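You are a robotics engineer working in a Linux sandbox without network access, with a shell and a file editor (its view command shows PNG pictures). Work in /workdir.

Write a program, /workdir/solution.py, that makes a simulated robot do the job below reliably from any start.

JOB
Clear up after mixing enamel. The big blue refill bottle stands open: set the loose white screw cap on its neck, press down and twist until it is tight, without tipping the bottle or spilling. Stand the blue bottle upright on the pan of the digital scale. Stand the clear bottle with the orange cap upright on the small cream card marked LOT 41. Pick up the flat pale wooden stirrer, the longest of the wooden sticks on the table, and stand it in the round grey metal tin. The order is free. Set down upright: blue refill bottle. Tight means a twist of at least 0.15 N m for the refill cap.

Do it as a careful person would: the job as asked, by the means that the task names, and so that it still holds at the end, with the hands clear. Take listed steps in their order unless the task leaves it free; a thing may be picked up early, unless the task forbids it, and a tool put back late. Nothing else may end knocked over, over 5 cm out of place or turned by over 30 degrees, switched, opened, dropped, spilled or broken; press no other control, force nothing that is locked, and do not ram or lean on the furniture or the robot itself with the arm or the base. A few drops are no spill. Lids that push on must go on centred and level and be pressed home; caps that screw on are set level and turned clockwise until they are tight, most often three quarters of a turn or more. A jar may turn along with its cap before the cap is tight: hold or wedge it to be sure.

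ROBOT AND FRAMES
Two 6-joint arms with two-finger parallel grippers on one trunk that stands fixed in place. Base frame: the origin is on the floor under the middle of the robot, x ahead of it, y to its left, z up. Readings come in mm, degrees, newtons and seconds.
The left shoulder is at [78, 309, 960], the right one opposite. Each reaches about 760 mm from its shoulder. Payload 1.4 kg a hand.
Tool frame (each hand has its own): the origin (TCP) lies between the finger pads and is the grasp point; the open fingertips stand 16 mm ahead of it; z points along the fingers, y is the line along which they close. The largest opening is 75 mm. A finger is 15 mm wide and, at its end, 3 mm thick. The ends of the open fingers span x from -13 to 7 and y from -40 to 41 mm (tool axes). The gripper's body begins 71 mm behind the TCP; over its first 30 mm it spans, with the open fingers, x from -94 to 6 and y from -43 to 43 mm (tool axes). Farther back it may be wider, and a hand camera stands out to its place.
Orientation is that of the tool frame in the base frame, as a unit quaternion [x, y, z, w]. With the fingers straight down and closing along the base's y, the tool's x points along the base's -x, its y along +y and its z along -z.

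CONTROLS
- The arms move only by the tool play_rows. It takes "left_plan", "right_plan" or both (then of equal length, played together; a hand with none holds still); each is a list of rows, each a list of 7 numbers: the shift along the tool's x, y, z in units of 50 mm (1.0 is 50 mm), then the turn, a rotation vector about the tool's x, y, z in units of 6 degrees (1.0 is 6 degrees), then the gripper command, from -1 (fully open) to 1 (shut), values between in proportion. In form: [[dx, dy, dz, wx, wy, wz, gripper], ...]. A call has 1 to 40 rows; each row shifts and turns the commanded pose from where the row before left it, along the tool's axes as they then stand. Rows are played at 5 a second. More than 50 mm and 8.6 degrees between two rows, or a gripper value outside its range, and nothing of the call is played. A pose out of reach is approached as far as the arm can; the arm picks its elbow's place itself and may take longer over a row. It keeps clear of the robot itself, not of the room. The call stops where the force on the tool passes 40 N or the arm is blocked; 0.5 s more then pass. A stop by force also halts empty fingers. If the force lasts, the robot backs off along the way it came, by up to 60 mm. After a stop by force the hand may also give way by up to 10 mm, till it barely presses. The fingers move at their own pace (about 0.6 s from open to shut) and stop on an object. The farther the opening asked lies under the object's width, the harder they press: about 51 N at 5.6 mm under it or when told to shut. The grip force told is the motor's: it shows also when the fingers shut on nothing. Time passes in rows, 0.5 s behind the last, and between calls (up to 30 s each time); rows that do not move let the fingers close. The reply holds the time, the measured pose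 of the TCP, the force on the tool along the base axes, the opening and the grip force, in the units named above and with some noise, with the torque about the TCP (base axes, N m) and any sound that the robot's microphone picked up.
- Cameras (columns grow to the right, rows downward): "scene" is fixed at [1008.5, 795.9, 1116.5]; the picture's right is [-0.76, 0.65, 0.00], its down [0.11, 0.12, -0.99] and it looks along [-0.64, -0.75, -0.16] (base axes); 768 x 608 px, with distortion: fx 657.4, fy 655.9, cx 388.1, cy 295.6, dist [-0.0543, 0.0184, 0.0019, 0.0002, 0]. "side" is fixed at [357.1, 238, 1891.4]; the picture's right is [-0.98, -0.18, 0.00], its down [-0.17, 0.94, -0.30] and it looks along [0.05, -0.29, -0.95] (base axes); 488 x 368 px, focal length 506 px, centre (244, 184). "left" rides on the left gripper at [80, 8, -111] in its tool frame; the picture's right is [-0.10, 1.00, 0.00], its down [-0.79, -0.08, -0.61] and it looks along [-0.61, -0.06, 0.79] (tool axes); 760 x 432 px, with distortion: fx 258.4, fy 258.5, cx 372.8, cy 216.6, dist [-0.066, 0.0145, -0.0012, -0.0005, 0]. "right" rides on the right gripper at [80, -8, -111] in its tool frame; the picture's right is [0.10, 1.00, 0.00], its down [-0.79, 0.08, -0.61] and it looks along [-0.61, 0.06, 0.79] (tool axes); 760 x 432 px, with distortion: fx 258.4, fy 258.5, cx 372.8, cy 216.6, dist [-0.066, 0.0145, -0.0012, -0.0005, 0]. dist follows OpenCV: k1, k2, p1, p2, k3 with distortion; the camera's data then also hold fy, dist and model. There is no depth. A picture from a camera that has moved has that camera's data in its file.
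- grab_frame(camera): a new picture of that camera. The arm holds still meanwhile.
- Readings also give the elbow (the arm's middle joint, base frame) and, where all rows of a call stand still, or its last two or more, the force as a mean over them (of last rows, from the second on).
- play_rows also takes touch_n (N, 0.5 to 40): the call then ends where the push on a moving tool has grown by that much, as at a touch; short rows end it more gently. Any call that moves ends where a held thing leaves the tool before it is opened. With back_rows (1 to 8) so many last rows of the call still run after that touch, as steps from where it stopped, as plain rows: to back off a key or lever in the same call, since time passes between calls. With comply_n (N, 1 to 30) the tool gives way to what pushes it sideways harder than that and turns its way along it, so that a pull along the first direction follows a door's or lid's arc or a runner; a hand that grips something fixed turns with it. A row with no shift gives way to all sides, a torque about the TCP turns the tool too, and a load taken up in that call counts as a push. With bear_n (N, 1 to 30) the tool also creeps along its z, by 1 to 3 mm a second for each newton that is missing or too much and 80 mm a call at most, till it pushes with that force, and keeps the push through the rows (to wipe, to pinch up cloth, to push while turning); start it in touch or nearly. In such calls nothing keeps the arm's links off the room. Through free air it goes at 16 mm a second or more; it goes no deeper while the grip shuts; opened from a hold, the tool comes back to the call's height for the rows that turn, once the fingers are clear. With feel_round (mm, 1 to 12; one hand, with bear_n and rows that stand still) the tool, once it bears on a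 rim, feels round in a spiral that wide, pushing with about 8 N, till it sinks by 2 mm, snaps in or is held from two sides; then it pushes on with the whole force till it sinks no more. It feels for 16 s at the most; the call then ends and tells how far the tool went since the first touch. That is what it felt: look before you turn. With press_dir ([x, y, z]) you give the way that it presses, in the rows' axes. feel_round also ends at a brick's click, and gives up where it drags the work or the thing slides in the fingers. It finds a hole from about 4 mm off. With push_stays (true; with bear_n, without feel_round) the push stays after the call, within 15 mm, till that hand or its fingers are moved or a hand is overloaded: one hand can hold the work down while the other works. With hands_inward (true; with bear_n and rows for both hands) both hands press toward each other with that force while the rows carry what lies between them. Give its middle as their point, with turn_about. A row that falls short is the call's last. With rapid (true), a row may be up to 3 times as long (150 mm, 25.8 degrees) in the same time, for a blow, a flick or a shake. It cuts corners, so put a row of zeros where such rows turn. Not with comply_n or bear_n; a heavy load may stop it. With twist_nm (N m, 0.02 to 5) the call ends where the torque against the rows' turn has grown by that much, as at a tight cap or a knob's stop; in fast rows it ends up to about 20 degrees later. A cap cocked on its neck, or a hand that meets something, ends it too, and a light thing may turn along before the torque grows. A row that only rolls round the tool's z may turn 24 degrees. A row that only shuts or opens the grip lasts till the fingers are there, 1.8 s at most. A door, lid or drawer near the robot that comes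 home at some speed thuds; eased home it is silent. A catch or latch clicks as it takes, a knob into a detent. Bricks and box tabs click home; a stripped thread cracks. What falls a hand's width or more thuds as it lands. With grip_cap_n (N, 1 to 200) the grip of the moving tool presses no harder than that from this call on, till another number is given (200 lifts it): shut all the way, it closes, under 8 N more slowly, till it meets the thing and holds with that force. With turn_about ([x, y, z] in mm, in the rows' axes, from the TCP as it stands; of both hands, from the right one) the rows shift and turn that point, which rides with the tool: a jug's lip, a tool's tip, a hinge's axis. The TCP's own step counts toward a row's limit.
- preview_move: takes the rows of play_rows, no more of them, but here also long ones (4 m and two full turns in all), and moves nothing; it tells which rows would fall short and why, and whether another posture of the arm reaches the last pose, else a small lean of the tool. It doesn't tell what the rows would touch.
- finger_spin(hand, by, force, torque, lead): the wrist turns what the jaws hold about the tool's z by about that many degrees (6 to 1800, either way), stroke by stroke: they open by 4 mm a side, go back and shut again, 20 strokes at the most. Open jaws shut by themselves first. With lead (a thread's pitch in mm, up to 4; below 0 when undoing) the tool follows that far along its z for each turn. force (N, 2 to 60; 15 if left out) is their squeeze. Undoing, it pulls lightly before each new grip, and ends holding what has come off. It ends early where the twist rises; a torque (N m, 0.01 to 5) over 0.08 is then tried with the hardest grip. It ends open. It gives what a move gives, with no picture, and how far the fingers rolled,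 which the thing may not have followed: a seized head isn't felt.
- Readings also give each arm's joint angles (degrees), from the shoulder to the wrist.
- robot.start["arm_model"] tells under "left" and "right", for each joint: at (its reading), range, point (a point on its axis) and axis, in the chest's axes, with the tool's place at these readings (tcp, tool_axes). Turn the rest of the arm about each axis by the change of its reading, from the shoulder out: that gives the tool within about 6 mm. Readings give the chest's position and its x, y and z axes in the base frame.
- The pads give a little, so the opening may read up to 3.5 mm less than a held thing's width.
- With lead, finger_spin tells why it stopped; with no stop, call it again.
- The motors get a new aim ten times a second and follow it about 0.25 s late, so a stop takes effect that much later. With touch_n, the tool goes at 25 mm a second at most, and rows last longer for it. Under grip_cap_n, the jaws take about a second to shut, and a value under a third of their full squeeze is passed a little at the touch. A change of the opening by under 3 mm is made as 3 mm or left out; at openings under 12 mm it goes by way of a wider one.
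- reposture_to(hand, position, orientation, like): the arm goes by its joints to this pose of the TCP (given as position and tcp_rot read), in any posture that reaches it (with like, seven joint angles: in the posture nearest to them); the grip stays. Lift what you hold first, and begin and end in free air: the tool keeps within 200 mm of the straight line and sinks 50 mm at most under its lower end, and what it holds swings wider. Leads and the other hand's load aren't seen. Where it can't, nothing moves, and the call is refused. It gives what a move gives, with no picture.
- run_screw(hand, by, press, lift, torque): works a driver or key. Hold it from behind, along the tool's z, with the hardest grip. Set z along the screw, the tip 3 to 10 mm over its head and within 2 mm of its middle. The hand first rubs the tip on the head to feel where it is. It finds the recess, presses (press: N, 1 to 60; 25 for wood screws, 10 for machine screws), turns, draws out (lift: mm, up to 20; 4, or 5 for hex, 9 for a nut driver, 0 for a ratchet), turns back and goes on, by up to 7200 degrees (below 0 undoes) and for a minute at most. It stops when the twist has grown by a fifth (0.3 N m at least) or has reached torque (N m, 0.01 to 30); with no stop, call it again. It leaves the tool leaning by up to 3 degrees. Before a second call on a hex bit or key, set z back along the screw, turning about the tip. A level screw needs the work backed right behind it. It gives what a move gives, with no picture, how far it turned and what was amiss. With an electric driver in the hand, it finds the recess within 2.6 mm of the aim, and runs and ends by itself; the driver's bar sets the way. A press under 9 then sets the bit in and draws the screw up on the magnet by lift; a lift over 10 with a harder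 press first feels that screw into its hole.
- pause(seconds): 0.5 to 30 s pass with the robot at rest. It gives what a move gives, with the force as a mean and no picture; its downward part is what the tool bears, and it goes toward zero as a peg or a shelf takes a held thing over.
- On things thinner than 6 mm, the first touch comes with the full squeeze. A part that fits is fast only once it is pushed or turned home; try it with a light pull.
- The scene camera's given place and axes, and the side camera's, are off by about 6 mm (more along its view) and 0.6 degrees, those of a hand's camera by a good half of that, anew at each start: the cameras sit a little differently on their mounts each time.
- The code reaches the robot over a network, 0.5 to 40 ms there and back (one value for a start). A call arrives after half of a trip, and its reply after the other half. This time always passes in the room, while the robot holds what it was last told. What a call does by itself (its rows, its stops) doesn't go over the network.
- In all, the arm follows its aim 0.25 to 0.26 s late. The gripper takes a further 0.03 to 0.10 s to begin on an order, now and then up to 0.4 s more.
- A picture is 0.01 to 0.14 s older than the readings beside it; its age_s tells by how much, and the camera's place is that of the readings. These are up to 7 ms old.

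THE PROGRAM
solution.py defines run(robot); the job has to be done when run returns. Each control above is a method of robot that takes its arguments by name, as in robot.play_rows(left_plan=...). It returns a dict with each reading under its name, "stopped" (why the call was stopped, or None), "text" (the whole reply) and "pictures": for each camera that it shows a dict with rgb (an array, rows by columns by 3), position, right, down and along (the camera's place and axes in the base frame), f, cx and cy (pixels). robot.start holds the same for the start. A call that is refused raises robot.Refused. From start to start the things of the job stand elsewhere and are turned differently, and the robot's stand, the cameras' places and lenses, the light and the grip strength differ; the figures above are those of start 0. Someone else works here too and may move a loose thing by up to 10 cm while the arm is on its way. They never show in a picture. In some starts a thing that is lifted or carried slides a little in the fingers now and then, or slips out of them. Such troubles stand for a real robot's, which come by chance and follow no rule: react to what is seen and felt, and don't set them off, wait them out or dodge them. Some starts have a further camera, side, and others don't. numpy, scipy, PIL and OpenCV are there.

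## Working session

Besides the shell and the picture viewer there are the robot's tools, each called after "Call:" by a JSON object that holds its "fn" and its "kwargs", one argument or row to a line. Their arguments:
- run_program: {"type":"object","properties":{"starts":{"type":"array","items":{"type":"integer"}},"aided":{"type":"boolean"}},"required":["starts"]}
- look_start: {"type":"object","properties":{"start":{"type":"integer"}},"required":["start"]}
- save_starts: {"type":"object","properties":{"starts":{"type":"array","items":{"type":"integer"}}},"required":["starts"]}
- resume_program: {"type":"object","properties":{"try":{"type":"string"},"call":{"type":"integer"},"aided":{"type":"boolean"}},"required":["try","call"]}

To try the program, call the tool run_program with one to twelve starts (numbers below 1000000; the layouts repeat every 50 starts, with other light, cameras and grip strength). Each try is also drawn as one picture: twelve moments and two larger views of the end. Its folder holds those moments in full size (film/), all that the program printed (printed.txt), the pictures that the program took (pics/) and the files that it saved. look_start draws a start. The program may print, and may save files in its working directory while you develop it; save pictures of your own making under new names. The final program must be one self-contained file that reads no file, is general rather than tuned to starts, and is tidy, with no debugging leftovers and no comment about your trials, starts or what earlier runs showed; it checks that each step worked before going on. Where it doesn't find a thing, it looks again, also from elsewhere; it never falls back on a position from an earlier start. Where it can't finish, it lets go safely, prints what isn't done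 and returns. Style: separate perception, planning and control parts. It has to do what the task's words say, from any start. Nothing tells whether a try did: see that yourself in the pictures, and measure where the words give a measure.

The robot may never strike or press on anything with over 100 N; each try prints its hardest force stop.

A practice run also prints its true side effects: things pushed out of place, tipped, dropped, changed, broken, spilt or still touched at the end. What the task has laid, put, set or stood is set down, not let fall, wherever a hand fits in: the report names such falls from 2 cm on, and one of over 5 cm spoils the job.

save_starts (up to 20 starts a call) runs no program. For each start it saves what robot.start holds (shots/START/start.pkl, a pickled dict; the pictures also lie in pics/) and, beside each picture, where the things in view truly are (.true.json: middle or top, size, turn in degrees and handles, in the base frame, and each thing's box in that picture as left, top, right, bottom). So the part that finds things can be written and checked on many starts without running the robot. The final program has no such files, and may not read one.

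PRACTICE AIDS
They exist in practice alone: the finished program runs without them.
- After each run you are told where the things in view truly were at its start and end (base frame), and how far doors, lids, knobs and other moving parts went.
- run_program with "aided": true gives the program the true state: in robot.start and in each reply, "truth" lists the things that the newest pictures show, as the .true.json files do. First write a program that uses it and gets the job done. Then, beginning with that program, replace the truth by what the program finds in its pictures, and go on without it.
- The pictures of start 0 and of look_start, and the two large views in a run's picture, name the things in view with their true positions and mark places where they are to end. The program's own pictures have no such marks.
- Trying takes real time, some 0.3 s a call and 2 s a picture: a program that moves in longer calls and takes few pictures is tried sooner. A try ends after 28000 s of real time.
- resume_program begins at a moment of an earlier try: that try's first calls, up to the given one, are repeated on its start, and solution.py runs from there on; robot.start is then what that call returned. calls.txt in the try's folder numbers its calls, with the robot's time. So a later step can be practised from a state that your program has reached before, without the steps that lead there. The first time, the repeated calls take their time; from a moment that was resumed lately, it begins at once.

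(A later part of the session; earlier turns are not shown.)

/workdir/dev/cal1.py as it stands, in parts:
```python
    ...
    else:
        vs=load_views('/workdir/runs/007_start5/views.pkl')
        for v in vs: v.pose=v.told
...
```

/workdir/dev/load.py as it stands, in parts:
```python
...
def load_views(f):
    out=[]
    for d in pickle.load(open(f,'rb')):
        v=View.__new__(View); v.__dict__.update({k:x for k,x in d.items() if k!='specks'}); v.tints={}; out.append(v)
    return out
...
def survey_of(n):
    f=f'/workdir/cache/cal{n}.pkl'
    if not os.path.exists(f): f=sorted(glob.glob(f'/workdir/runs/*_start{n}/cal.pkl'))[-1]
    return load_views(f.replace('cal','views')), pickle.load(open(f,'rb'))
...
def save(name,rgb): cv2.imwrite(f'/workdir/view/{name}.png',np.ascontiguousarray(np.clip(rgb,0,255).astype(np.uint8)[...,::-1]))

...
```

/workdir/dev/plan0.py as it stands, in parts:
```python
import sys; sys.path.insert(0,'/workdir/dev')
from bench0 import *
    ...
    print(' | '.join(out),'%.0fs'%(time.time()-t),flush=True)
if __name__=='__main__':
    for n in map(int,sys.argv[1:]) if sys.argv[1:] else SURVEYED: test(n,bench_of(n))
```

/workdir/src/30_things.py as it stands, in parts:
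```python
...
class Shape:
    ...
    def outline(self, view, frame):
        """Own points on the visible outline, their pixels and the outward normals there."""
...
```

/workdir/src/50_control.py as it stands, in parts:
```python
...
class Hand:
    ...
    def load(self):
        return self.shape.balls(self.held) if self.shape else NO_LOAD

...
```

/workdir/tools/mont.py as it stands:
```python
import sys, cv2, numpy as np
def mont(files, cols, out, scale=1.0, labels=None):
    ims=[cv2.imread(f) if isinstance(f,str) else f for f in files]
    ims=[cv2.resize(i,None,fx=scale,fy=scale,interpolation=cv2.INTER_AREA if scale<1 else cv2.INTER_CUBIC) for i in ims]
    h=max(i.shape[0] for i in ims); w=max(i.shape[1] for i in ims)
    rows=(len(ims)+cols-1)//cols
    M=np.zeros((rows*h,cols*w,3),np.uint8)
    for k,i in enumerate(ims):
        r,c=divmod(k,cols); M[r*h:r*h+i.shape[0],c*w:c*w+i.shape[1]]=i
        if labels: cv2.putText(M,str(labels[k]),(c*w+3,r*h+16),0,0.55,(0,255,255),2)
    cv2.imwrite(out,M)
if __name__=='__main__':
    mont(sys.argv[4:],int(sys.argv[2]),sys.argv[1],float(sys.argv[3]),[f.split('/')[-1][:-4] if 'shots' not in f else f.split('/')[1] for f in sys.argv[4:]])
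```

Call:
{"fn": "run_program", "kwargs": {
  "starts": [5],
  "aided": true
}}

```text
start 5: the program ran to its end; ended at 467 s after 397 calls; force stops 0; side effects: none; picture: runs/018_start5/film.png
truly, at the start (base frame, mm): blue refill bottle middle [389.0, 115.0, 826.0], turned -7.0 degrees; digital scale pan top [512.0, -20.0, 778.0], turned 90.0 degrees; hardener bottle middle [320.0, -344.0, 814.0], turned 28.0 degrees; lot card middle [403.0, -207.0, 760.0], turned -13.0 degrees; wooden stirrer middle [520.0, -330.0, 762.0], turned 90.0 degrees; stick tin middle [539.0, -212.0, 795.0], turned 121.0 degrees; bottle cap middle [320.0, -344.0, 864.0], turned 28.0 degrees; bottle cap middle [565.0, 380.0, 852.0], turned 90.0 degrees; refill cap middle [490.0, 190.0, 768.0], turned 90.0 degrees; black enamel bottle middle [565.0, 380.0, 808.0], turned 90.0 degrees; bottle cap middle [620.0, 325.0, 852.0], turned 90.0 degrees; yellow enamel bottle middle [620.0, 325.0, 808.0], turned 90.0 degrees; bottle cap middle [625.0, 435.0, 852.0], turned 90.0 degrees; digital scale middle [530.0, -20.0, 769.0], turned 90.0 degrees; white enamel bottle middle [625.0, 435.0, 808.0], turned 90.0 degrees; cigarette butt middle [625.0, -390.0, 767.0], turned -20.0 degrees
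truly, at the end (base frame, mm): blue refill bottle middle [512.0, -20.0, 844.0], turned -26.0 degrees; digital scale pan top [512.0, -20.0, 778.0], turned 90.0 degrees; hardener bottle middle [404.0, -206.0, 815.0], turned 54.0 degrees; lot card middle [403.0, -207.0, 760.0], turned -13.0 degrees; wooden stirrer middle [541.0, -195.0, 824.0], turned -8.0 degrees; stick tin middle [539.0, -212.0, 795.0], turned 121.0 degrees; bottle cap middle [404.0, -206.0, 865.0], turned 54.0 degrees; bottle cap middle [565.0, 380.0, 852.0], turned 90.0 degrees; black enamel bottle middle [565.0, 380.0, 808.0], turned 90.0 degrees; bottle cap middle [625.0, 435.0, 852.0], turned 90.0 degrees; bottle cap middle [620.0, 325.0, 852.0], turned 90.0 degrees
truly, parts that move: spray button slides from 0 (shut) to 5 (open) mm: -0 at the start, -0 to -0 on the way, -0 at the end; digital scale tare button slides from 0 (shut) to 2 (open) mm: -0 at the start, -0 to -0 on the way, -0 at the end
```

View /workdir/runs/018_start5/film.png

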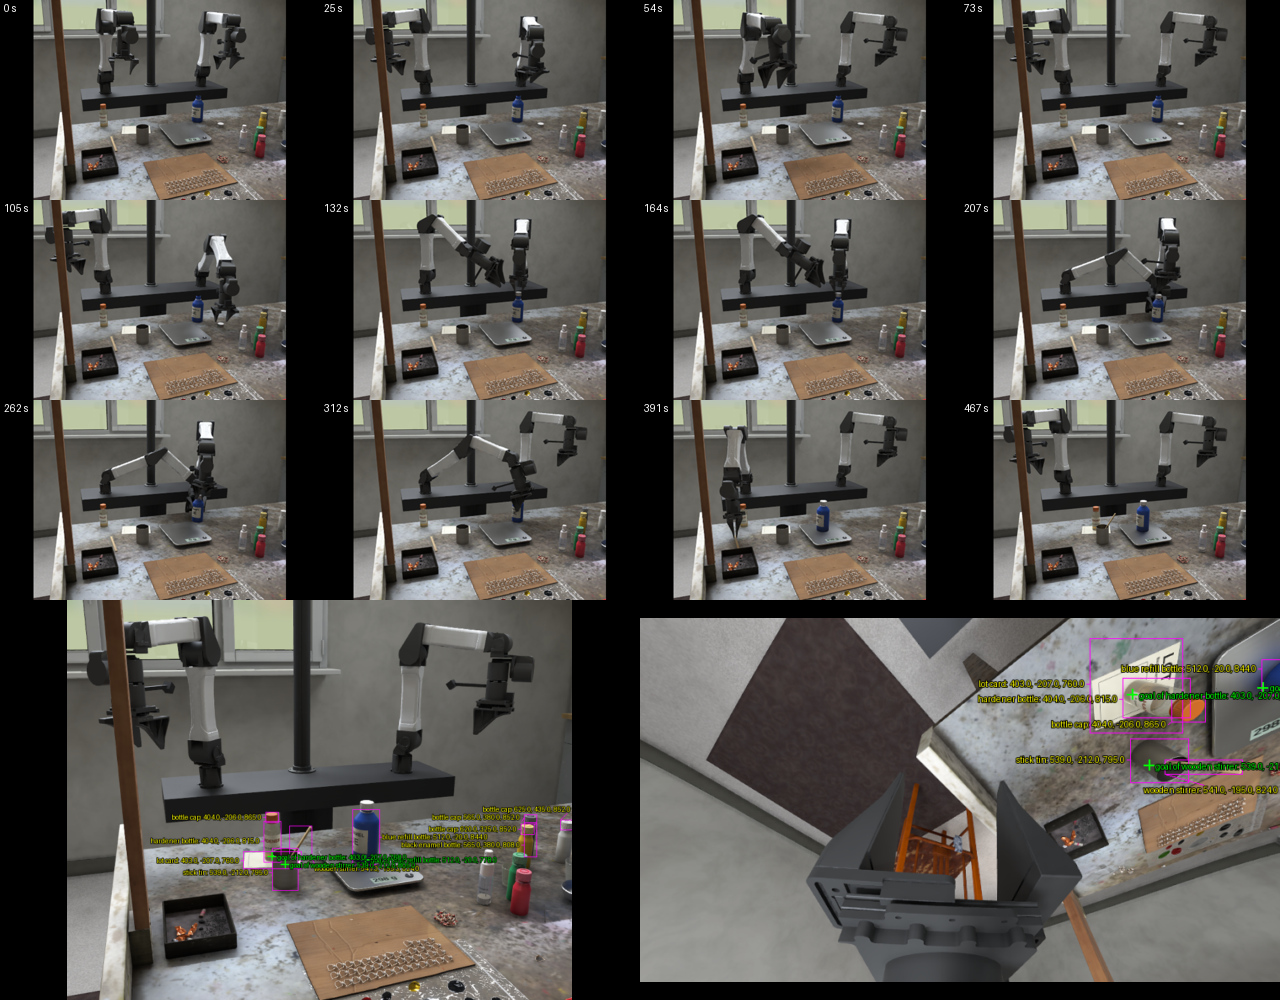

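```bash
cd /workdir && cut -c1-210 runs/018_start5/log.txt | head -150
```

```text
find blue bottle (v0 v1 v2) <382.8 115.1 759.4|0.0 0.0 y0> clar (0.39) contr (0.50) TRUE [389.0, 115.0, 826.0] tilt 0 yaw -7.0
find white cap (v0 v1 v2) <484.0 190.0 759.4|0.0 0.0 y0> clar (0.50 0.22 0.11 0.11) contr (0.75 0.39 0.37 0.35) 
find clear bottle (v0 v1 v2) <312.5 -344.5 759.4|0.0 0.0 y0> clar (0.31) contr (0.70) TRUE [320.0, -344.0, 814.0] tilt 0 yaw 28.0
find tin (v0 v1 v2) <532.3 -212.8 759.4|0.0 0.0 y0> clar (0.47 0.03 0.04 0.15) contr (0.95 0.36 0.33 0.33) TRUE [539.0, -212.0, 795.0] tilt 0 yaw 121.0
find card (v0 v1 v2) <396.3 -207.4 759.4|0.0 0.0 y77> clar (0.14 0.49 0.12 0.25) contr (0.57 0.51 0.42 0.42) TRUE [403.0, -207.0, 760.0] tilt 0 yaw -13.0
find scale (v0 v1 v2) <523.2 -20.8 759.4|0.0 0.0 y0> clar (0.39 0.06 0.12) contr (0.71 0.42 0.35) TRUE [512.0, -20.0, 778.0] tilt None yaw 90.0
find stirrer (v0 v1 v2) <512.5 -331.1 759.4|0.0 0.0 y180> clar (0.41 0.30 0.33 0.13) contr (0.51 0.38 0.36 0.34) TRUE [520.0, -330.0, 762.0] tilt 90 yaw 90.0
> run #54 t73
 > seat_cap #54 t73
  > inspect blue bottle #54 t73
   > watch left [382.8 115.1 825.9] #54 t73
    look left v18 
   < watch = (v18) 
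   find blue bottle (v18) <383.1 114.9 759.4|0.0 0.0 y0> clar (0.45 0.04 0.12) contr (0.53 0.41 0.32) TRUE [389.0, 115.0, 826.0] tilt 0 yaw -7.0
  < inspect = <383.1 114.9 759.4|0.0 0.0 y0> 
  < work_spot = [383.1 114.9 759.4] 
  > pick white cap f #57 t95
   > withdraw right #57 t95
   < open_to 52 = None <270.3 180.0 1006.0|31.1 -16.8 y150> F[2, -1, 2] M[0.01, 0.04, 0.02] w52.0/0
   > close_in left white cap <483.3 190.2 778.0|4.8 -1.3 y165> <478.3 191.5 837.8|4.8 -1.3 y165> #58 t97
    < move_to <478.3 191.5 837.8|4.8 -1.3 y165> 4.00 = None <479.7 190.5 838.1|5.2 -1.4 y165> F[2, -1, 0] M[0.02, 0.04, -0.05] w52.0/0
    look left v19 
    find white cap (v19) <484.2 190.1 759.4|0.0 0.0 y0> clar (0.61 0.05 0.07) contr (0.87 0.38 0.37) TRUE [490.0, 190.0, 768.0] tilt 0 yaw 90.0
    < move_to <481.5 190.8 801.9|4.8 -1.3 y165> 2.00 = None <481.2 191.0 799.7|4.6 -1.0 y165> F[3, -2, -2] M[-0.02, -0.02, 0.0] w52.0/0
    look left v20 
    find white cap (v20) <484.0 190.0 759.4|0.0 0.0 y0> clar (0.53 0.06 0.06) contr (0.82 0.41 0.38) TRUE [490.0, 190.0, 768.0] tilt 0 yaw 90.0
    < move_to <483.3 190.2 778.0|4.8 -1.3 y165> 1.00 = None <483.2 190.7 777.8|4.8 -1.3 y165> F[-2, 1, 2] M[0.04, 0.01, 0.03] w52.0/0
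   < close_in = True 
   look left v21 
   < shut 25 28.50 = None <483.2 190.8 778.9|4.9 -1.3 y166> F[0, 0, 2] M[-0.03, 0.03, 0.02] w28.5/24
   look left v22  TRUE [490.0, 190.0, 768.0] tilt 0 yaw 90.0
   fit white cap (v22) <483.9 189.8 759.0|0.1 0.1 y-15> -> <485.8 189.6 757.2|-0.5 0.2 y-15> 0.49 0.49 TRUE [490.0, 190.0, 768.0] tilt 0 yaw 90.0
   slide <476.9 191.6 786.3|3.1 -1.0 y165> F[0, 1, -2] M[-0.05, -0.05, -0.03] w28.5/25 
   look left v23  TRUE [483.0, 192.0, 775.0] tilt 2 yaw 90.0
   fit white cap (v23) <476.6 191.5 765.9|1.9 -0.4 y-15> -> <478.6 191.4 764.1|1.4 -0.2 y-15> 0.52 0.47 TRUE [483.0, 192.0, 775.0] tilt 2 yaw 90.0
  < pick = (left <483.3 190.2 778.0|4.8 -1.3 y165> [383.1 114.9 892.4] 0.00) 
  > carry left [383.1 114.9 892.4] (blue bottle) #77 t113
   slide <477.7 191.4 928.3|5.2 -1.5 y165> F[-2, 1, -3] M[0.01, -0.04, 0.05] w28.5/25 
   < move_to <382.3 115.3 931.9|4.4 -2.6 y150> = None <381.9 115.4 933.8|4.8 -2.6 y150> F[8, -3, 2] M[-0.01, 0.05, -0.06] w28.5/25
  < carry = <382.3 115.3 911.9|4.4 -2.6 y150> 
  > watch right [383.1 114.9 892.4] 48.00 1.05 #80 t119
   look right v24  TRUE [390.0, 115.0, 924.0] tilt 1 yaw 75.0
  < watch = (v24) 
  look left v25  TRUE [390.0, 115.0, 924.0] tilt 1 yaw 75.0
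  look right v26  TRUE [390.0, 115.0, 924.0] tilt 1 yaw 75.0
  > inspect blue bottle (v25 v26) #85 t126
   find blue bottle (v25 v26) <382.9 115.3 759.4|0.0 0.0 y0> clar (0.33 0.05) contr (0.51 0.26) TRUE [389.0, 115.0, 826.0] tilt 0 yaw -7.0
  < inspect = <382.9 115.3 759.4|0.0 0.0 y0> 
  fit white cap (v25 v26) <383.3 114.8 915.1|-0.6 0.1 y-30> -> <382.9 115.1 914.9|0.7 -0.7 y-30> 0.26 1.03 TRUE [390.0, 115.0, 924.0] tilt 1 yaw 75.0
  < move_to <382.3 115.5 916.1|5.0 -2.6 y150> 0.60 = None <382.4 115.3 916.0|4.8 -2.4 y150> F[0, 0, -1] M[0.02, -0.04, 0.01] w28.5/25
  look left v27  TRUE [390.0, 115.0, 905.0] tilt 1 yaw 74.0
  look right v28  TRUE [390.0, 115.0, 905.0] tilt 1 yaw 74.0
  slide <384.1 115.5 912.0|5.2 -2.7 y150> F[-3, 2, 1] M[0.04, -0.02, 0.0] w28.5/24 
   slide <384.1 115.4 912.0|5.2 -2.6 y150> F[1, -1, 4] M[0.05, 0.06, -0.03] w28.5/25 
   slide <384.0 115.2 911.9|5.3 -2.6 y150> F[3, -2, 7] M[0.09, 0.14, -0.02] w28.5/25 
   slide <383.7 114.9 911.7|5.6 -2.8 y150> F[4, -2, 8] M[0.08, 0.07, -0.03] w28.5/25 
   slide <383.9 115.2 911.4|5.5 -2.8 y150> F[4, -1, 8] M[0.11, 0.19, -0.02] w28.5/25 
   slide <383.7 114.9 911.2|5.9 -3.0 y150> F[4, -2, 11] M[0.13, 0.23, -0.02] w28.5/25 
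   slide <384.0 114.9 910.8|6.0 -3.0 y150> F[4, -2, 12] M[0.15, 0.24, -0.02] w28.5/25 
   slide <383.7 114.8 911.3|6.0 -3.1 y150> F[-2, 0, 5] M[0.0, 0.07, 0.01] w28.5/24 
  < lower 4.00 = 1.14 <383.7 114.8 911.3|6.0 -3.1 y150> F[-2, 0, 5] M[0.0, 0.07, 0.01] w28.5/24
  look left v29  TRUE [391.0, 114.0, 901.0] tilt 1 yaw 74.0
  look right v30  TRUE [391.0, 114.0, 901.0] tilt 1 yaw 74.0
  < move_to <382.3 115.5 927.1|5.0 -2.6 y150> = None <383.1 114.4 925.8|4.7 -2.5 y150> F[8, -4, 1] M[0.04, 0.06, -0.06] w28.5/25
  look left v31  TRUE [390.0, 114.0, 914.0] tilt 1 yaw 74.0
  look right v32  TRUE [391.0, 113.0, 915.0] tilt 1 yaw 74.0
  > inspect blue bottle (v31 v32) #110 t142
   find blue bottle (v31 v32) <382.9 115.1 759.4|0.0 0.0 y0> clar (0.36) contr (0.54) TRUE [389.0, 115.0, 826.0] tilt 0 yaw -7.0
  < inspect = <382.9 115.1 759.4|0.0 0.0 y0> 
  fit white cap (v31 v32) <384.3 113.9 905.4|-0.2 -0.1 y-30> -> <383.0 115.0 906.4|3.6 -2.3 y-30> 0.17 0.97 TRUE [391.0, 113.0, 915.0] tilt 1 yaw 74.0
  < move_to <383.3 114.5 914.9|4.6 -2.5 y150> 0.60 = None <383.0 114.7 915.2|4.8 -2.7 y150> F[-3, 3, 0] M[0.01, -0.04, -0.02] w28.5/25
  look left v33  TRUE [390.0, 114.0, 905.0] tilt 1 yaw 74.0
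  look right v34  TRUE [390.0, 114.0, 905.0] tilt 1 yaw 74.0
  slide <383.5 113.6 911.7|5.3 -2.8 y150> F[4, -1, 4] M[0.0, 0.09, -0.01] w28.5/24 
   slide <383.6 113.7 911.5|5.2 -2.7 y150> F[3, -2, 5] M[0.06, 0.06, -0.01] w28.5/25 
   slide <383.7 113.6 911.3|5.3 -2.8 y150> F[5, -3, 9] M[0.12, 0.14, -0.01] w28.5/25 
   slide <383.5 113.9 911.0|5.3 -2.9 y150> F[5, -3, 10] M[0.14, 0.19, -0.02] w28.5/25 
   slide <383.4 113.8 910.8|5.5 -3.0 y150> F[6, -4, 11] M[0.13, 0.23, -0.03] w28.5/25 
   slide <383.4 114.2 910.6|5.7 -3.2 y150> F[4, -3, 12] M[0.13, 0.27, 0.02] w28.5/24 
   slide <383.2 114.3 911.2|5.7 -3.2 y150> F[-1, 1, 5] M[0.04, 0.04, 0.01] w28.5/25 
  < lower 4.00 = 1.12 <383.2 114.3 911.2|5.7 -3.2 y150> F[-1, 1, 5] M[0.04, 0.04, 0.01] w28.5/25
  look left v35  TRUE [390.0, 113.0, 901.0] tilt 0 yaw 74.0
  look right v36  TRUE [390.0, 113.0, 901.0] tilt 0 yaw 74.0
  < move_to <383.3 114.5 925.9|4.6 -2.5 y150> = None <384.1 113.0 925.9|4.9 -2.6 y150> F[3, -1, -1] M[-0.02, 0.01, -0.01] w28.5/25
  look left v37  TRUE [392.0, 113.0, 913.0] tilt 1 yaw 74.0
  look right v38  TRUE [392.0, 113.0, 913.0] tilt 1 yaw 74.0
  > inspect blue bottle (v37 v38) #131 t154
   find blue bottle (v37 v38) <383.0 115.3 759.4|0.0 0.0 y0> clar (0.36) contr (0.53) TRUE [389.0, 115.0, 826.0] tilt 0 yaw -7.0
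  < inspect = <383.0 115.3 759.4|0.0 0.0 y0> 
  fit white cap (v37 v38) <385.4 112.7 904.9|-0.3 -0.0 y-30> -> <385.1 113.1 904.3|5.4 -3.3 y-30> 0.23 1.07 TRUE [392.0, 113.0, 913.0] tilt 1 yaw 74.0
  < move_to <382.4 115.4 916.5|4.6 -2.6 y150> 0.60 = None <381.4 116.5 916.1|4.5 -2.6 y150> F[-5, 2, -2] M[-0.02, -0.05, 0.04] w28.5/24
  look left v39  TRUE [388.0, 115.0, 905.0] tilt 1 yaw 74.0
  look right v40  TRUE [388.0, 115.0, 906.0] tilt 1 yaw 74.0
  slide <383.3 114.0 914.2|5.3 -3.0 y150> F[3, -2, 2] M[0.03, 0.04, -0.01] w28.5/24 
   slide <383.5 114.8 911.5|5.2 -2.9 y150> F[1, -1, 3] M[0.03, 0.05, 0.08] w28.5/25 
   slide <382.8 113.2 911.1|5.2 -2.9 y150> F[-1, 0, 3] M[0.0, 0.05, -0.03] w28.5/24 
   slide <383.2 114.1 910.9|5.3 -3.0 y150> F[5, -4, 7] M[0.1, 0.1, 0.0] w28.5/25 
   slide <383.2 114.2 910.8|5.3 -3.0 y150> F[6, -3, 7] M[0.12, 0.17, -0.01] w28.5/24 
   slide <383.3 114.4 910.4|5.6 -3.1 y150> F[5, -3, 9] M[0.08, 0.2, 0.04] w28.5/25 
   slide <383.0 114.3 911.1|5.6 -3.1 y150> F[0, 0, 2] M[0.01, 0.01, -0.02] w28.5/25 
  < lower 4.00 = 3.75 <383.0 114.3 911.1|5.6 -3.1 y150> F[0, 0, 2] M[0.01, 0.01, -0.02] w28.5/25
  look left v41  TRUE [391.0, 114.0, 901.0] tilt 0 yaw 74.0
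  look right v42  TRUE [391.0, 114.0, 901.0] tilt 0 yaw 74.0
  < move_to <382.4 115.4 927.5|4.6 -2.6 y150> = None <382.0 115.7 926.3|4.6 -2.3 y150> F[-4, 2, -3] M[-0.02, 0.0, 0.01] w28.5/24
  look left v43  TRUE [389.0, 115.0, 915.0] tilt 1 yaw 74.0
  look right v44  TRUE [389.0, 115.0, 915.0] tilt 1 yaw 74.0
  > inspect blue bottle (v43 v44) #153 t168
   find blue bottle (v43 v44) <383.0 115.1 759.4|0.0 0.0 y0> clar (0.35) contr (0.53) TRUE [389.0, 115.0, 826.0] tilt 0 yaw -7.0
  < inspect = <383.0 115.1 759.4|0.0 0.0 y0> 
  fit white cap (v43 v44) <382.6 114.8 906.5|-0.1 -0.3 y-30> -> <382.6 115.0 906.3|0.9 -0.9 y-30> 0.20 1.07 TRUE [389.0, 115.0, 915.0] tilt 1 yaw 74.0
  < move_to <382.1 115.3 916.1|4.5 -2.3 y150> 0.60 = None <382.1 115.5 915.8|4.5 -2.4 y150> F[-5, 2, 0] M[0.05, -0.07, 0.04] w28.5/24
  look left v45  TRUE [389.0, 115.0, 905.0] tilt 1 yaw 74.0
  look right v46  TRUE [389.0, 115.0, 905.0] tilt 1 yaw 74.0
  slide <382.8 114.9 909.4|4.7 -2.5 y150> F[0, -1, 2] M[0.01, 0.03, -0.01] w28.5/24 
   slide <382.0 115.6 906.1|4.6 -2.4 y150> F[1, 0, 1] M[0.02, 0.0, 0.01] w28.5/24 
   slide <383.1 114.9 903.0|4.7 -2.4 y150> F[0, -2, 1] M[0.02, 0.0, 0.0] w28.5/24 
   slide <383.3 115.1 902.8|4.7 -2.4 y150> F[1, -2, 5] M[0.02, 0.0, 0.05] w28.5/25 
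   slide <383.3 115.0 902.6|4.7 -2.4 y150> F[4, -3, 7] M[-0.02, 0.01, 0.04] w28.5/24 
   slide <383.1 115.3 902.4|4.7 -2.4 y150> F[5, -2, 9] M[0.0, 0.03, 0.05] w28.5/25 
   slide <382.6 115.2 902.1|4.9 -2.6 y150> F[5, -3, 10] M[0.0, 0.04, -0.01] w28.5/25 
   slide <382.3 115.5 902.8|4.9 -2.6 y150> F[0, 0, 3] M[-0.01, -0.05, 0.01] w28.5/24 
  < lower 4.00 = 7.33 <382.3 115.5 902.8|4.9 -2.6 y150> F[0, 0, 3] M[-0.01, -0.05, 0.01] w28.5/24
  look left v47  TRUE [390.0, 115.0, 892.0] tilt 1 yaw 74.0
  look right v48  TRUE [390.0, 115.0, 892.0] tilt 1 yaw 74.0
  > let_go left #167 t176
   < open_to 52 = None <382.5 116.5 902.5|4.7 -2.5 y150> F[0, 0, 2] M[0.07, 0.06, 0.06] w51.5/0
   slide <376.7 119.5 947.4|3.1 -1.5 y150> F[2, -1, -2] M[0.04, -0.03, 0.01] w51.5/0 
  < let_go = <383.3 115.8 883.2|-0.4 -0.1 y-30> 
 > tighten_cap #169 t179
  > withdraw left #169 t179
  < open_to 75.00 = None <325.6 38.6 948.4|32.5 42.7 y-129> F[0, 0, 1] M[-0.02, 0.03, -0.01] w75.0/0
  > close_in right blue bottle <378.6 116.6 843.3|61.9 -16.5 y-18> <378.6 116.6 923.3|61.9 -16.5 y-18> #171 t184
   < move_to <378.6 116.6 923.3|61.9 -16.5 y-18> 4.00 = None <378.7 118.9 926.0|62.3 -16.0 y-20> F[-1, -2, 2] M[-0.01, 0.06, 0.02] w75.0/0
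   look right v49 
   find blue bottle (v49) <383.1 116.1 759.4|0.0 0.0 y0> clar (0.35) contr (0.35) TRUE [388.0, 116.0, 826.0] tilt 0 yaw -7.0
   < move_to <378.7 117.6 875.3|61.9 -16.5 y-18> 2.00 = None <378.5 116.5 875.3|62.2 -16.5 y-18> F[-1, -2, 2] M[-0.02, 0.1, 0.0] w75.0/0
   look right v50 
   find blue bottle (v50) <383.2 115.6 759.4|0.0 0.0 y0> clar (0.32) contr (0.31) TRUE [388.0, 116.0, 826.0] tilt 0 yaw -7.0
   < move_to <378.8 117.1 843.3|61.9 -16.5 y-18> 1.00 = None <378.9 117.0 843.5|61.9 -16.6 y-18> F[0, 3, -2] M[0.06, -0.07, 0.01] w75.0/0
  < close_in = True 
  < shut 30 55 = None <379.2 117.4 843.4|61.9 -16.4 y-18> F[0, 4, 0] M[-0.02, -0.1, -0.02] w54.5/26
  < open_to 44.00 = None <216.0 455.8 1021.4|0.7 -0.6 y-135> F[-1, -3, -2] M[0.08, -0.01, 0.04] w43.8/0
  < move_to <383.2 115.6 937.4|0.0 0.0 y-135> 4.00 = None <383.9 116.5 936.1|-0.2 0.1 y-134> F[8, -4, 2] M[0.09, 0.01, -0.08] w43.8/0
  look left v51 
  look right v52 
  fit white cap (v51 v52) <383.2 115.6 882.4|0.0 0.0 y0> -> <382.3 116.0 883.0|0.0 0.0 y0> 0.39 1.74 TRUE [388.0, 116.0, 892.0] tilt 0 yaw 74.0
  < move_to <382.3 116.0 922.4|0.0 0.0 y-135> = None <382.4 116.6 921.7|-0.0 -0.2 y-135> F[8, -3, 2] M[0.0, 0.07, 0.07] w43.8/0
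  < move_to <382.3 116.0 897.4|0.0 0.0 y-135> 0.80 = None <380.1 116.6 896.2|-0.6 0.3 y-135> F[-2, 0, -1] M[-0.02, -0.01, 0.08] w43.8/0
  < shut 38 28.50 = None <381.4 116.0 897.2|-0.3 0.1 y-135> F[0, 0, 0] M[-0.02, -0.02, 0.0] w28.5/31
  slide <381.8 115.8 896.2|0.1 -0.2 y-135> F[5, -1, 8] M[0.38, 0.21, -0.01] w28.5/30 | <379.8 116.9 842.4|61.8 -16.4 y-18> F[0, 4, 0] M[0.0, -0.03, -0.05] w54.5/26
```

```bash
cd /workdir && sed -n '151,400p' runs/018_start5/log.txt | sed -E 's/ +/ /g; s/ w[0-9.]+\/[0-9]+//g' | awk '/^ ?slide/ && /\|.*\|.*\|/ {match($0,/y-?[0-9]+> F[^M]*M[^]]*]/); a=substr($0,RSTART,RLENGTH); n=split($0,p,"M"); print a, p[n]; next} /slide|move_to|look|withdraw|open_to|watch/ {next} {print}' | cut -c1-190
```

```text
y-144> F[-2, 1, 5] M[0.31, 0.2, 0.09] [-0.05, -0.02, -0.03]
y-154> F[0, 1, 6] M[0.28, 0.14, 0.09] [-0.08, 0.01, -0.04]
y-164> F[-6, 5, 4] M[0.13, 0.03, 0.04] [-0.02, 0.07, -0.04]
y-174> F[-3, 2, 4] M[0.1, 0.05, 0.12] [-0.11, -0.01, -0.04]
y176> F[-1, 2, 4] M[0.18, 0.1, 0.05] [-0.02, -0.02, -0.04]
y166> F[-3, 2, 4] M[0.17, 0.03, 0.04] [-0.1, -0.14, 0.01]
y156> F[-8, 3, 3] M[-0.04, 0.05, 0.09] [-0.05, -0.05, 0.01]
y146> F[1, -1, 5] M[0.27, 0.02, 0.11] [-0.09, -0.07, -0.02]
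y136> F[4, -2, 7] M[0.2, 0.15, 0.05] [-0.06, -0.12, -0.05]
y126> F[5, -3, 6] M[0.18, 0.13, 0.07] [-0.04, -0.13, -0.08]
y116> F[4, -3, 7] M[0.11, 0.18, 0.08] [-0.04, -0.17, -0.02]
y106> F[3, -3, 7] M[0.19, 0.14, 0.06] [-0.05, -0.16, -0.09]
y96> F[4, -3, 7] M[0.03, 0.13, 0.09] [-0.03, -0.12, -0.03]
y86> F[4, -2, 6] M[0.06, 0.14, 0.11] [-0.05, -0.13, -0.05]
y76> F[5, -3, 7] M[0.01, 0.19, 0.07] [-0.11, -0.16, -0.05]
y76> F[-2, 2, 0] M[-0.01, -0.07, 0.06] [-0.03, -0.09, -0.01]
y-136> F[7, -2, 2] M[0.01, 0.04, -0.05] [0.03, -0.07, 0.03]
 fit white cap (v53 v54) <383.2 115.6 882.4|0.0 0.0 y0> -> <383.1 115.5 881.3|0.0 0.0 y0> 0.39 1.73 TRUE [389.0, 116.0, 890.0] tilt 0 yaw -75.0
 < shut 38 28.50 = None <382.5 115.6 895.4|-0.2 0.1 y-135> F[-1, 0, 0] M[0.0, 0.03, -0.03]
y-135> F[5, -1, 13] M[0.31, 0.25, -0.02] [0.05, -0.1, 0.0]
y-144> F[-3, 2, 7] M[0.27, 0.13, 0.09] [-0.06, -0.14, -0.09]
y-154> F[0, 2, 6] M[0.31, 0.19, 0.03] [-0.2, -0.08, -0.02]
y-164> F[-3, 2, 6] M[0.33, 0.11, 0.07] [-0.11, -0.08, -0.07]
y-174> F[-4, 1, 6] M[0.17, 0.09, 0.1] [-0.1, -0.07, 0.02]
y176> F[-2, 0, 6] M[0.3, -0.02, 0.07] [-0.16, -0.08, -0.06]
y166> F[-4, 4, 6] M[0.21, 0.1, 0.07] [-0.18, -0.07, -0.07]
y156> F[0, -1, 7] M[0.14, 0.16, 0.07] [-0.03, -0.02, -0.02]
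y146> F[1, -1, 8] M[0.15, 0.14, 0.07] [-0.11, -0.11, -0.01]
y136> F[2, -2, 8] M[0.15, 0.11, 0.09] [-0.11, -0.1, -0.02]
y126> F[3, -2, 9] M[0.11, 0.15, 0.15] [-0.11, -0.07, -0.06]
y117> F[7, -5, 8] M[0.33, 0.21, 0.29] [-0.19, -0.09, -0.28]
y112> F[6, -4, 8] M[0.23, 0.1, 0.33] [-0.18, -0.13, -0.19]
y108> F[3, -2, 8] M[0.13, 0.15, 0.31] [-0.11, -0.08, -0.22]
y104> F[3, -4, 9] M[0.19, 0.2, 0.62] [-0.21, 0.01, -0.58]
y104> F[-6, 2, 0] M[0.12, 0.07, 0.64] [-0.1, 0.06, -0.54]
 > bottle_to_pan #255 t296
 > inspect scale #255 t296
 find scale (v56) <523.5 -20.9 759.4|0.0 0.0 y-1> clar (0.37 0.18) contr (0.67 0.39) TRUE [512.0, -20.0, 778.0] tilt None yaw 90.0
 < inspect = <523.5 -20.9 759.4|0.0 0.0 y-1> 
 > stand blue bottle f scale #258 t301
 > pick blue bottle f #258 t301
 > close_in right blue bottle <383.2 115.6 839.4|12.1 15.7 y-128> <363.3 90.0 928.7|12.1 15.7 y-128> #259 t302
 find blue bottle (v57) <382.7 116.1 759.4|0.0 0.0 y0> clar (0.41) contr (0.52) TRUE [388.0, 116.0, 826.0] tilt 0 yaw -6.0
 find blue bottle (v58) <383.0 116.4 759.4|0.0 0.0 y0> clar (0.28) contr (0.51) TRUE [388.0, 116.0, 826.0] tilt 0 yaw -6.0
 < close_in = True 
 < shut 28 55 = None <383.9 116.8 839.4|12.2 15.6 y-128> F[-5, -6, 0] M[0.09, 0.02, 0.01]
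 fit blue bottle (v60) <382.3 116.4 759.4|0.1 0.0 y52> -> <381.4 115.3 760.1|0.2 0.2 y52> 0.29 0.60 TRUE [388.0, 116.0, 827.0] tilt 0 yaw -6.0
 fit blue bottle (v61) <376.4 108.9 768.9|1.3 1.6 y52> -> <375.3 107.6 770.3|1.3 1.6 y52> 0.30 0.60 TRUE [384.0, 110.0, 836.0] tilt 2 yaw -6.0
 < pick = (right <383.2 115.6 839.4|12.1 15.7 y-128> [505.5 -20.7 776.9] 0.95) 
 > carry right [505.5 -20.7 776.9] #276 t317
 < carry = <506.2 -20.2 856.9|16.9 10.4 y-148> 
 fit blue bottle (v62) <505.0 -19.2 796.5|0.1 -0.1 y32> -> <503.9 -19.7 798.1|-0.5 -0.5 y32> 0.30 0.60 TRUE [511.0, -19.0, 863.0] tilt 0 yaw -26.0
 > inspect scale (v62) #280 t323
 find scale (v62) <416.2 -21.8 759.4|0.0 0.0 y1> clar (0.04 0.04 0.19) contr (0.41 0.40 0.40) TRUE [512.0, -20.0, 778.0] tilt None yaw 90.0
 < inspect = <416.2 -21.8 759.4|0.0 0.0 y1> 
 > carry right [398.2 -22.2 776.9] #280 t323
 < carry = <398.9 -21.6 856.9|15.3 12.4 y-141> 
 fit blue bottle (v63) <400.4 -23.1 796.6|-0.2 -0.1 y39> -> <398.9 -23.2 797.6|-0.1 0.1 y39> 0.30 0.60 TRUE [406.0, -23.0, 864.0] tilt 0 yaw -18.0
 > inspect scale (v63) #284 t327
 find scale (v63) None clar (0.06 0.12) contr (0.45 0.39) TRUE [512.0, -20.0, 778.0] tilt None yaw 90.0
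 find scale (v63 v64) <522.8 -20.3 759.4|0.0 0.0 y0> clar (0.23 0.03) contr (0.49 0.33) TRUE [512.0, -20.0, 778.0] tilt None yaw 90.0
 < inspect = <522.8 -20.3 759.4|0.0 0.0 y0> 
 > carry right [504.8 -20.3 776.9] #287 t332
 < carry = <505.6 -19.8 856.9|16.8 10.4 y-148> 
 fit blue bottle (v65) <503.3 -18.3 797.1|-0.2 -0.1 y32> -> <502.0 -18.9 798.8|-0.4 -0.2 y32> 0.32 0.59 TRUE [509.0, -18.0, 865.0] tilt 0 yaw -25.0
 > inspect scale (v65) #292 t338
 find scale (v65) None clar (0.05 0.03 0.17) contr (0.41 0.39 0.39) TRUE [512.0, -20.0, 778.0] tilt None yaw 90.0
 find scale (v65 v66) <524.2 -20.1 759.4|0.0 0.0 y-0> clar (0.27) contr (0.45) TRUE [512.0, -20.0, 778.0] tilt None yaw 90.0
 < inspect = <524.2 -20.1 759.4|0.0 0.0 y-0> 
 < lower 8.00 = 9.76 <506.4 -19.8 856.5|16.8 10.4 y-148> F[-13, -7, -3] M[-0.01, -0.1, -0.01]
 > let_go right #304 t348
 < let_go = <505.6 -20.2 776.6|0.0 -0.1 y32> 
 > inspect blue bottle (v67) #307 t351
 find blue bottle (v67) <506.4 -19.2 776.9|0.0 0.0 y0> clar (0.36) contr (0.53) TRUE [512.0, -20.0, 844.0] tilt 0 yaw -26.0
 < inspect = <506.4 -19.2 776.9|0.0 0.0 y0> 
 > stirrer_to_tin #307 t351
 > inspect tin #307 t351
 find tin (v68) <532.6 -213.4 759.4|0.0 0.0 y0> clar (0.42 0.06 0.10) contr (0.92 0.38 0.34) TRUE [539.0, -212.0, 795.0] tilt 0 yaw 121.0
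 < inspect = <532.6 -213.4 759.4|0.0 0.0 y0> 
 > pick stirrer f #310 t355
 < stick_move = (right <463.5 -330.8 775.4|0.0 -0.0 y180> None 5.13) 
 > close_in right stirrer <463.5 -330.8 780.4|0.0 -0.0 y180> <463.5 -330.8 835.4|0.0 -0.0 y180> #312 t363
 find stirrer (v69) <512.5 -331.0 759.4|0.0 0.0 y-180> clar (0.41 0.34 0.30) contr (0.55 0.42 0.41) TRUE [520.0, -330.0, 762.0] tilt 90 yaw 90.0
 find stirrer (v70) <525.0 -395.8 759.4|0.0 0.0 y1> clar (0.44 0.43 0.31) contr (0.64 0.61 0.42) TRUE [487.0, -395.0, 762.0] tilt 90 yaw 91.0
 < close_in = False 
 < stick_move = (right <471.3 -396.7 776.8|16.0 0.2 y-179> None 2.30) 
 > close_in right stirrer <471.3 -396.7 781.8|16.0 0.2 y-179> <454.8 -396.9 834.4|16.0 0.2 y-179> #320 t372
 find stirrer (v71) <479.4 -396.2 759.4|0.0 0.0 y1> clar (0.39 0.30 0.30) contr (0.57 0.43 0.39) TRUE [487.0, -395.0, 762.0] tilt 90 yaw 91.0
 < close_in = False 
 < stick_move = (right <423.3 -397.4 776.9|24.0 0.5 y-179> None 8.47) 
 > close_in right stirrer <423.3 -397.4 781.9|24.0 0.5 y-179> <398.9 -398.0 831.7|24.0 0.5 y-179> #325 t377
 find stirrer (v72) <479.2 -396.4 759.4|0.0 0.0 y1> clar (0.38 0.30 0.27) contr (0.59 0.46 0.40) TRUE [487.0, -395.0, 762.0] tilt 90 yaw 91.0
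 find stirrer (v73) <479.2 -396.4 759.4|0.0 0.0 y1> clar (0.36 0.28 0.27) contr (0.56 0.43 0.39) TRUE [487.0, -395.0, 762.0] tilt 90 yaw 91.0
 < close_in = True 
 < lower 5.00 = 5.00 <425.1 -398.2 777.9|24.2 0.4 y-179> F[-4, 1, 4] M[-0.06, 0.07, 0.02]
 < shut 30 8 = None <428.9 -398.4 777.8|25.0 0.2 y-179> F[-3, 0, 3] M[-0.01, 0.01, -0.02]
 fit stirrer (v75) <479.5 -396.5 759.3|-0.1 0.0 y-179> -> <479.5 -396.5 759.3|-0.1 0.0 y-179> 0.00 0.00 TRUE [487.0, -395.0, 762.0] tilt 90 yaw 91.0
 fit stirrer (v76) <471.7 -394.7 764.8|2.0 -0.5 y-179> -> <471.7 -394.7 764.8|2.0 -0.5 y-179> 0.00 0.00 TRUE [479.0, -393.0, 768.0] tilt 91 yaw 91.0
 < pick = (right <423.3 -397.4 776.9|24.0 0.5 y-179> None 8.47) 
 fit stirrer (v77 v78) <540.0 -201.6 921.4|-15.1 -73.4 y55> -> <540.4 -199.3 920.0|-15.0 -73.0 y58> 0.33 1.01 TRUE [546.0, -203.0, 922.0] tilt 172 yaw -15.0
 find tin (v77 v78 v79) <532.3 -212.7 759.4|0.0 0.0 y0> clar (0.49 0.04 0.09) contr (0.72 0.44 0.41) TRUE [539.0, -212.0, 795.0] tilt 0 yaw 121.0
 > let_go right #358 t416
 < let_go = <535.3 -208.5 838.8|-14.4 -74.0 y61> 
 > hardener_to_card #361 t418
 > inspect card #361 t418
 find card (v82) <396.0 -207.4 759.4|0.0 0.0 y77> clar (0.50 0.24 0.26) contr (0.54 0.37 0.33) TRUE [403.0, -207.0, 760.0] tilt 0 yaw -13.0
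 < inspect = <396.0 -207.4 759.4|0.0 0.0 y77> 
 > stand clear bottle f card #364 t426
 > pick clear bottle f #364 t426
 > close_in right clear bottle <312.5 -344.5 819.4|0.0 -0.0 y170> <312.5 -344.5 909.4|0.0 -0.0 y170> #366 t434
 find clear bottle (v83) <312.2 -344.6 759.4|0.0 0.0 y0> clar (0.33) contr (0.72) TRUE [320.0, -344.0, 814.0] tilt 0 yaw 28.0
 find clear bottle (v84) <312.4 -344.5 759.4|0.0 0.0 y0> clar (0.38) contr (0.67) TRUE [320.0, -344.0, 814.0] tilt 0 yaw 28.0
 < close_in = True 
 < shut 22 37 = None <312.4 -344.7 818.5|-0.2 0.2 y170> F[0, 0, 2] M[-0.02, -0.01, 0.0]
 fit clear bottle (v86) <311.8 -344.6 758.7|0.0 0.0 y-10> -> <315.7 -344.7 759.2|-1.7 0.3 y-10> 0.34 0.31 TRUE [320.0, -344.0, 814.0] tilt 0 yaw 28.0
 fit clear bottle (v87) <306.5 -344.1 773.1|1.3 -0.2 y-10> -> <310.2 -344.1 770.5|1.0 -0.2 y-10> 0.35 0.34 TRUE [316.0, -343.0, 828.0] tilt 1 yaw 28.0
 < pick = (right <312.5 -344.5 819.4|0.0 -0.0 y170> [ 396. -207.4 759.9] 0.06) 
 > carry right [ 396. -207.4 759.9] #378 t446
 < carry = <396.0 -207.4 819.0|-0.2 0.1 y-165> 
 fit clear bottle (v88) <397.7 -208.4 783.4|-0.5 -0.0 y15> -> <400.7 -206.7 781.9|-1.3 -0.2 y15> 0.28 0.36 TRUE [405.0, -207.0, 838.0] tilt 0 yaw 53.0
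 > inspect card (v88) #382 t451
 find card (v88) <395.9 -207.6 759.4|0.0 0.0 y77> clar (0.46 0.19 0.05) contr (0.38 0.24 0.21) TRUE [403.0, -207.0, 760.0] tilt 0 yaw -13.0
 < inspect = <395.9 -207.6 759.4|0.0 0.0 y77> 
 < lower 8.00 = 7.83 <397.0 -206.7 818.6|-0.2 0.1 y-165> F[1, 0, 3] M[-0.04, 0.05, 0.03]
 > let_go right #393 t460
```

```bash
cd /workdir && cat > dev/rv.py <<'E'
import sys; sys.path.insert(0,'/workdir/dev')
from load import *
def run_dir(tag): return sorted(glob.glob('/workdir/runs/%s'%(tag if '_' in tag else '*_start'+tag)))[-1]
def rviews(tag): return load_views(run_dir(tag)+'/views.pkl')
def rcal(tag): return pickle.load(open(run_dir(tag)+'/cal.pkl','rb'))
def shown(v,w=500,mask=True,marks=()):
    im=v.rgb.copy()
    if mask: 
        e=cv2.morphologyEx(v.open,cv2.MORPH_GRADIENT,np.ones((2,2),np.uint8))>0; im[e]=(0,255,255)
    for sh,f in marks:
        for p in sh.outline(v,f)[1]: cv2.circle(im,tuple(np.rint(p).astype(int).tolist()),1,(255,0,0),-1)
    im=cv2.resize(im,(w,w*432//760),interpolation=cv2.INTER_AREA); cv2.putText(im,str(v.no),(4,16),0,0.6,(255,255,0),2); return im
def sheet(ims,cols=3):
    ims=list(ims); ims+=[ims[0]*0]*(-len(ims)%cols); save('a',np.vstack([np.hstack(ims[k:k+cols]) for k in range(0,len(ims),cols)]))
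if __name__=='__main__':
    V=rviews(sys.argv[1]); sheet([shown(V[int(k)]) for k in sys.argv[2:]])
E
python3 dev/rv.py 5 21 26 59 62 70 74 76 78 81 85 88 52
```

```text
(no output)
```

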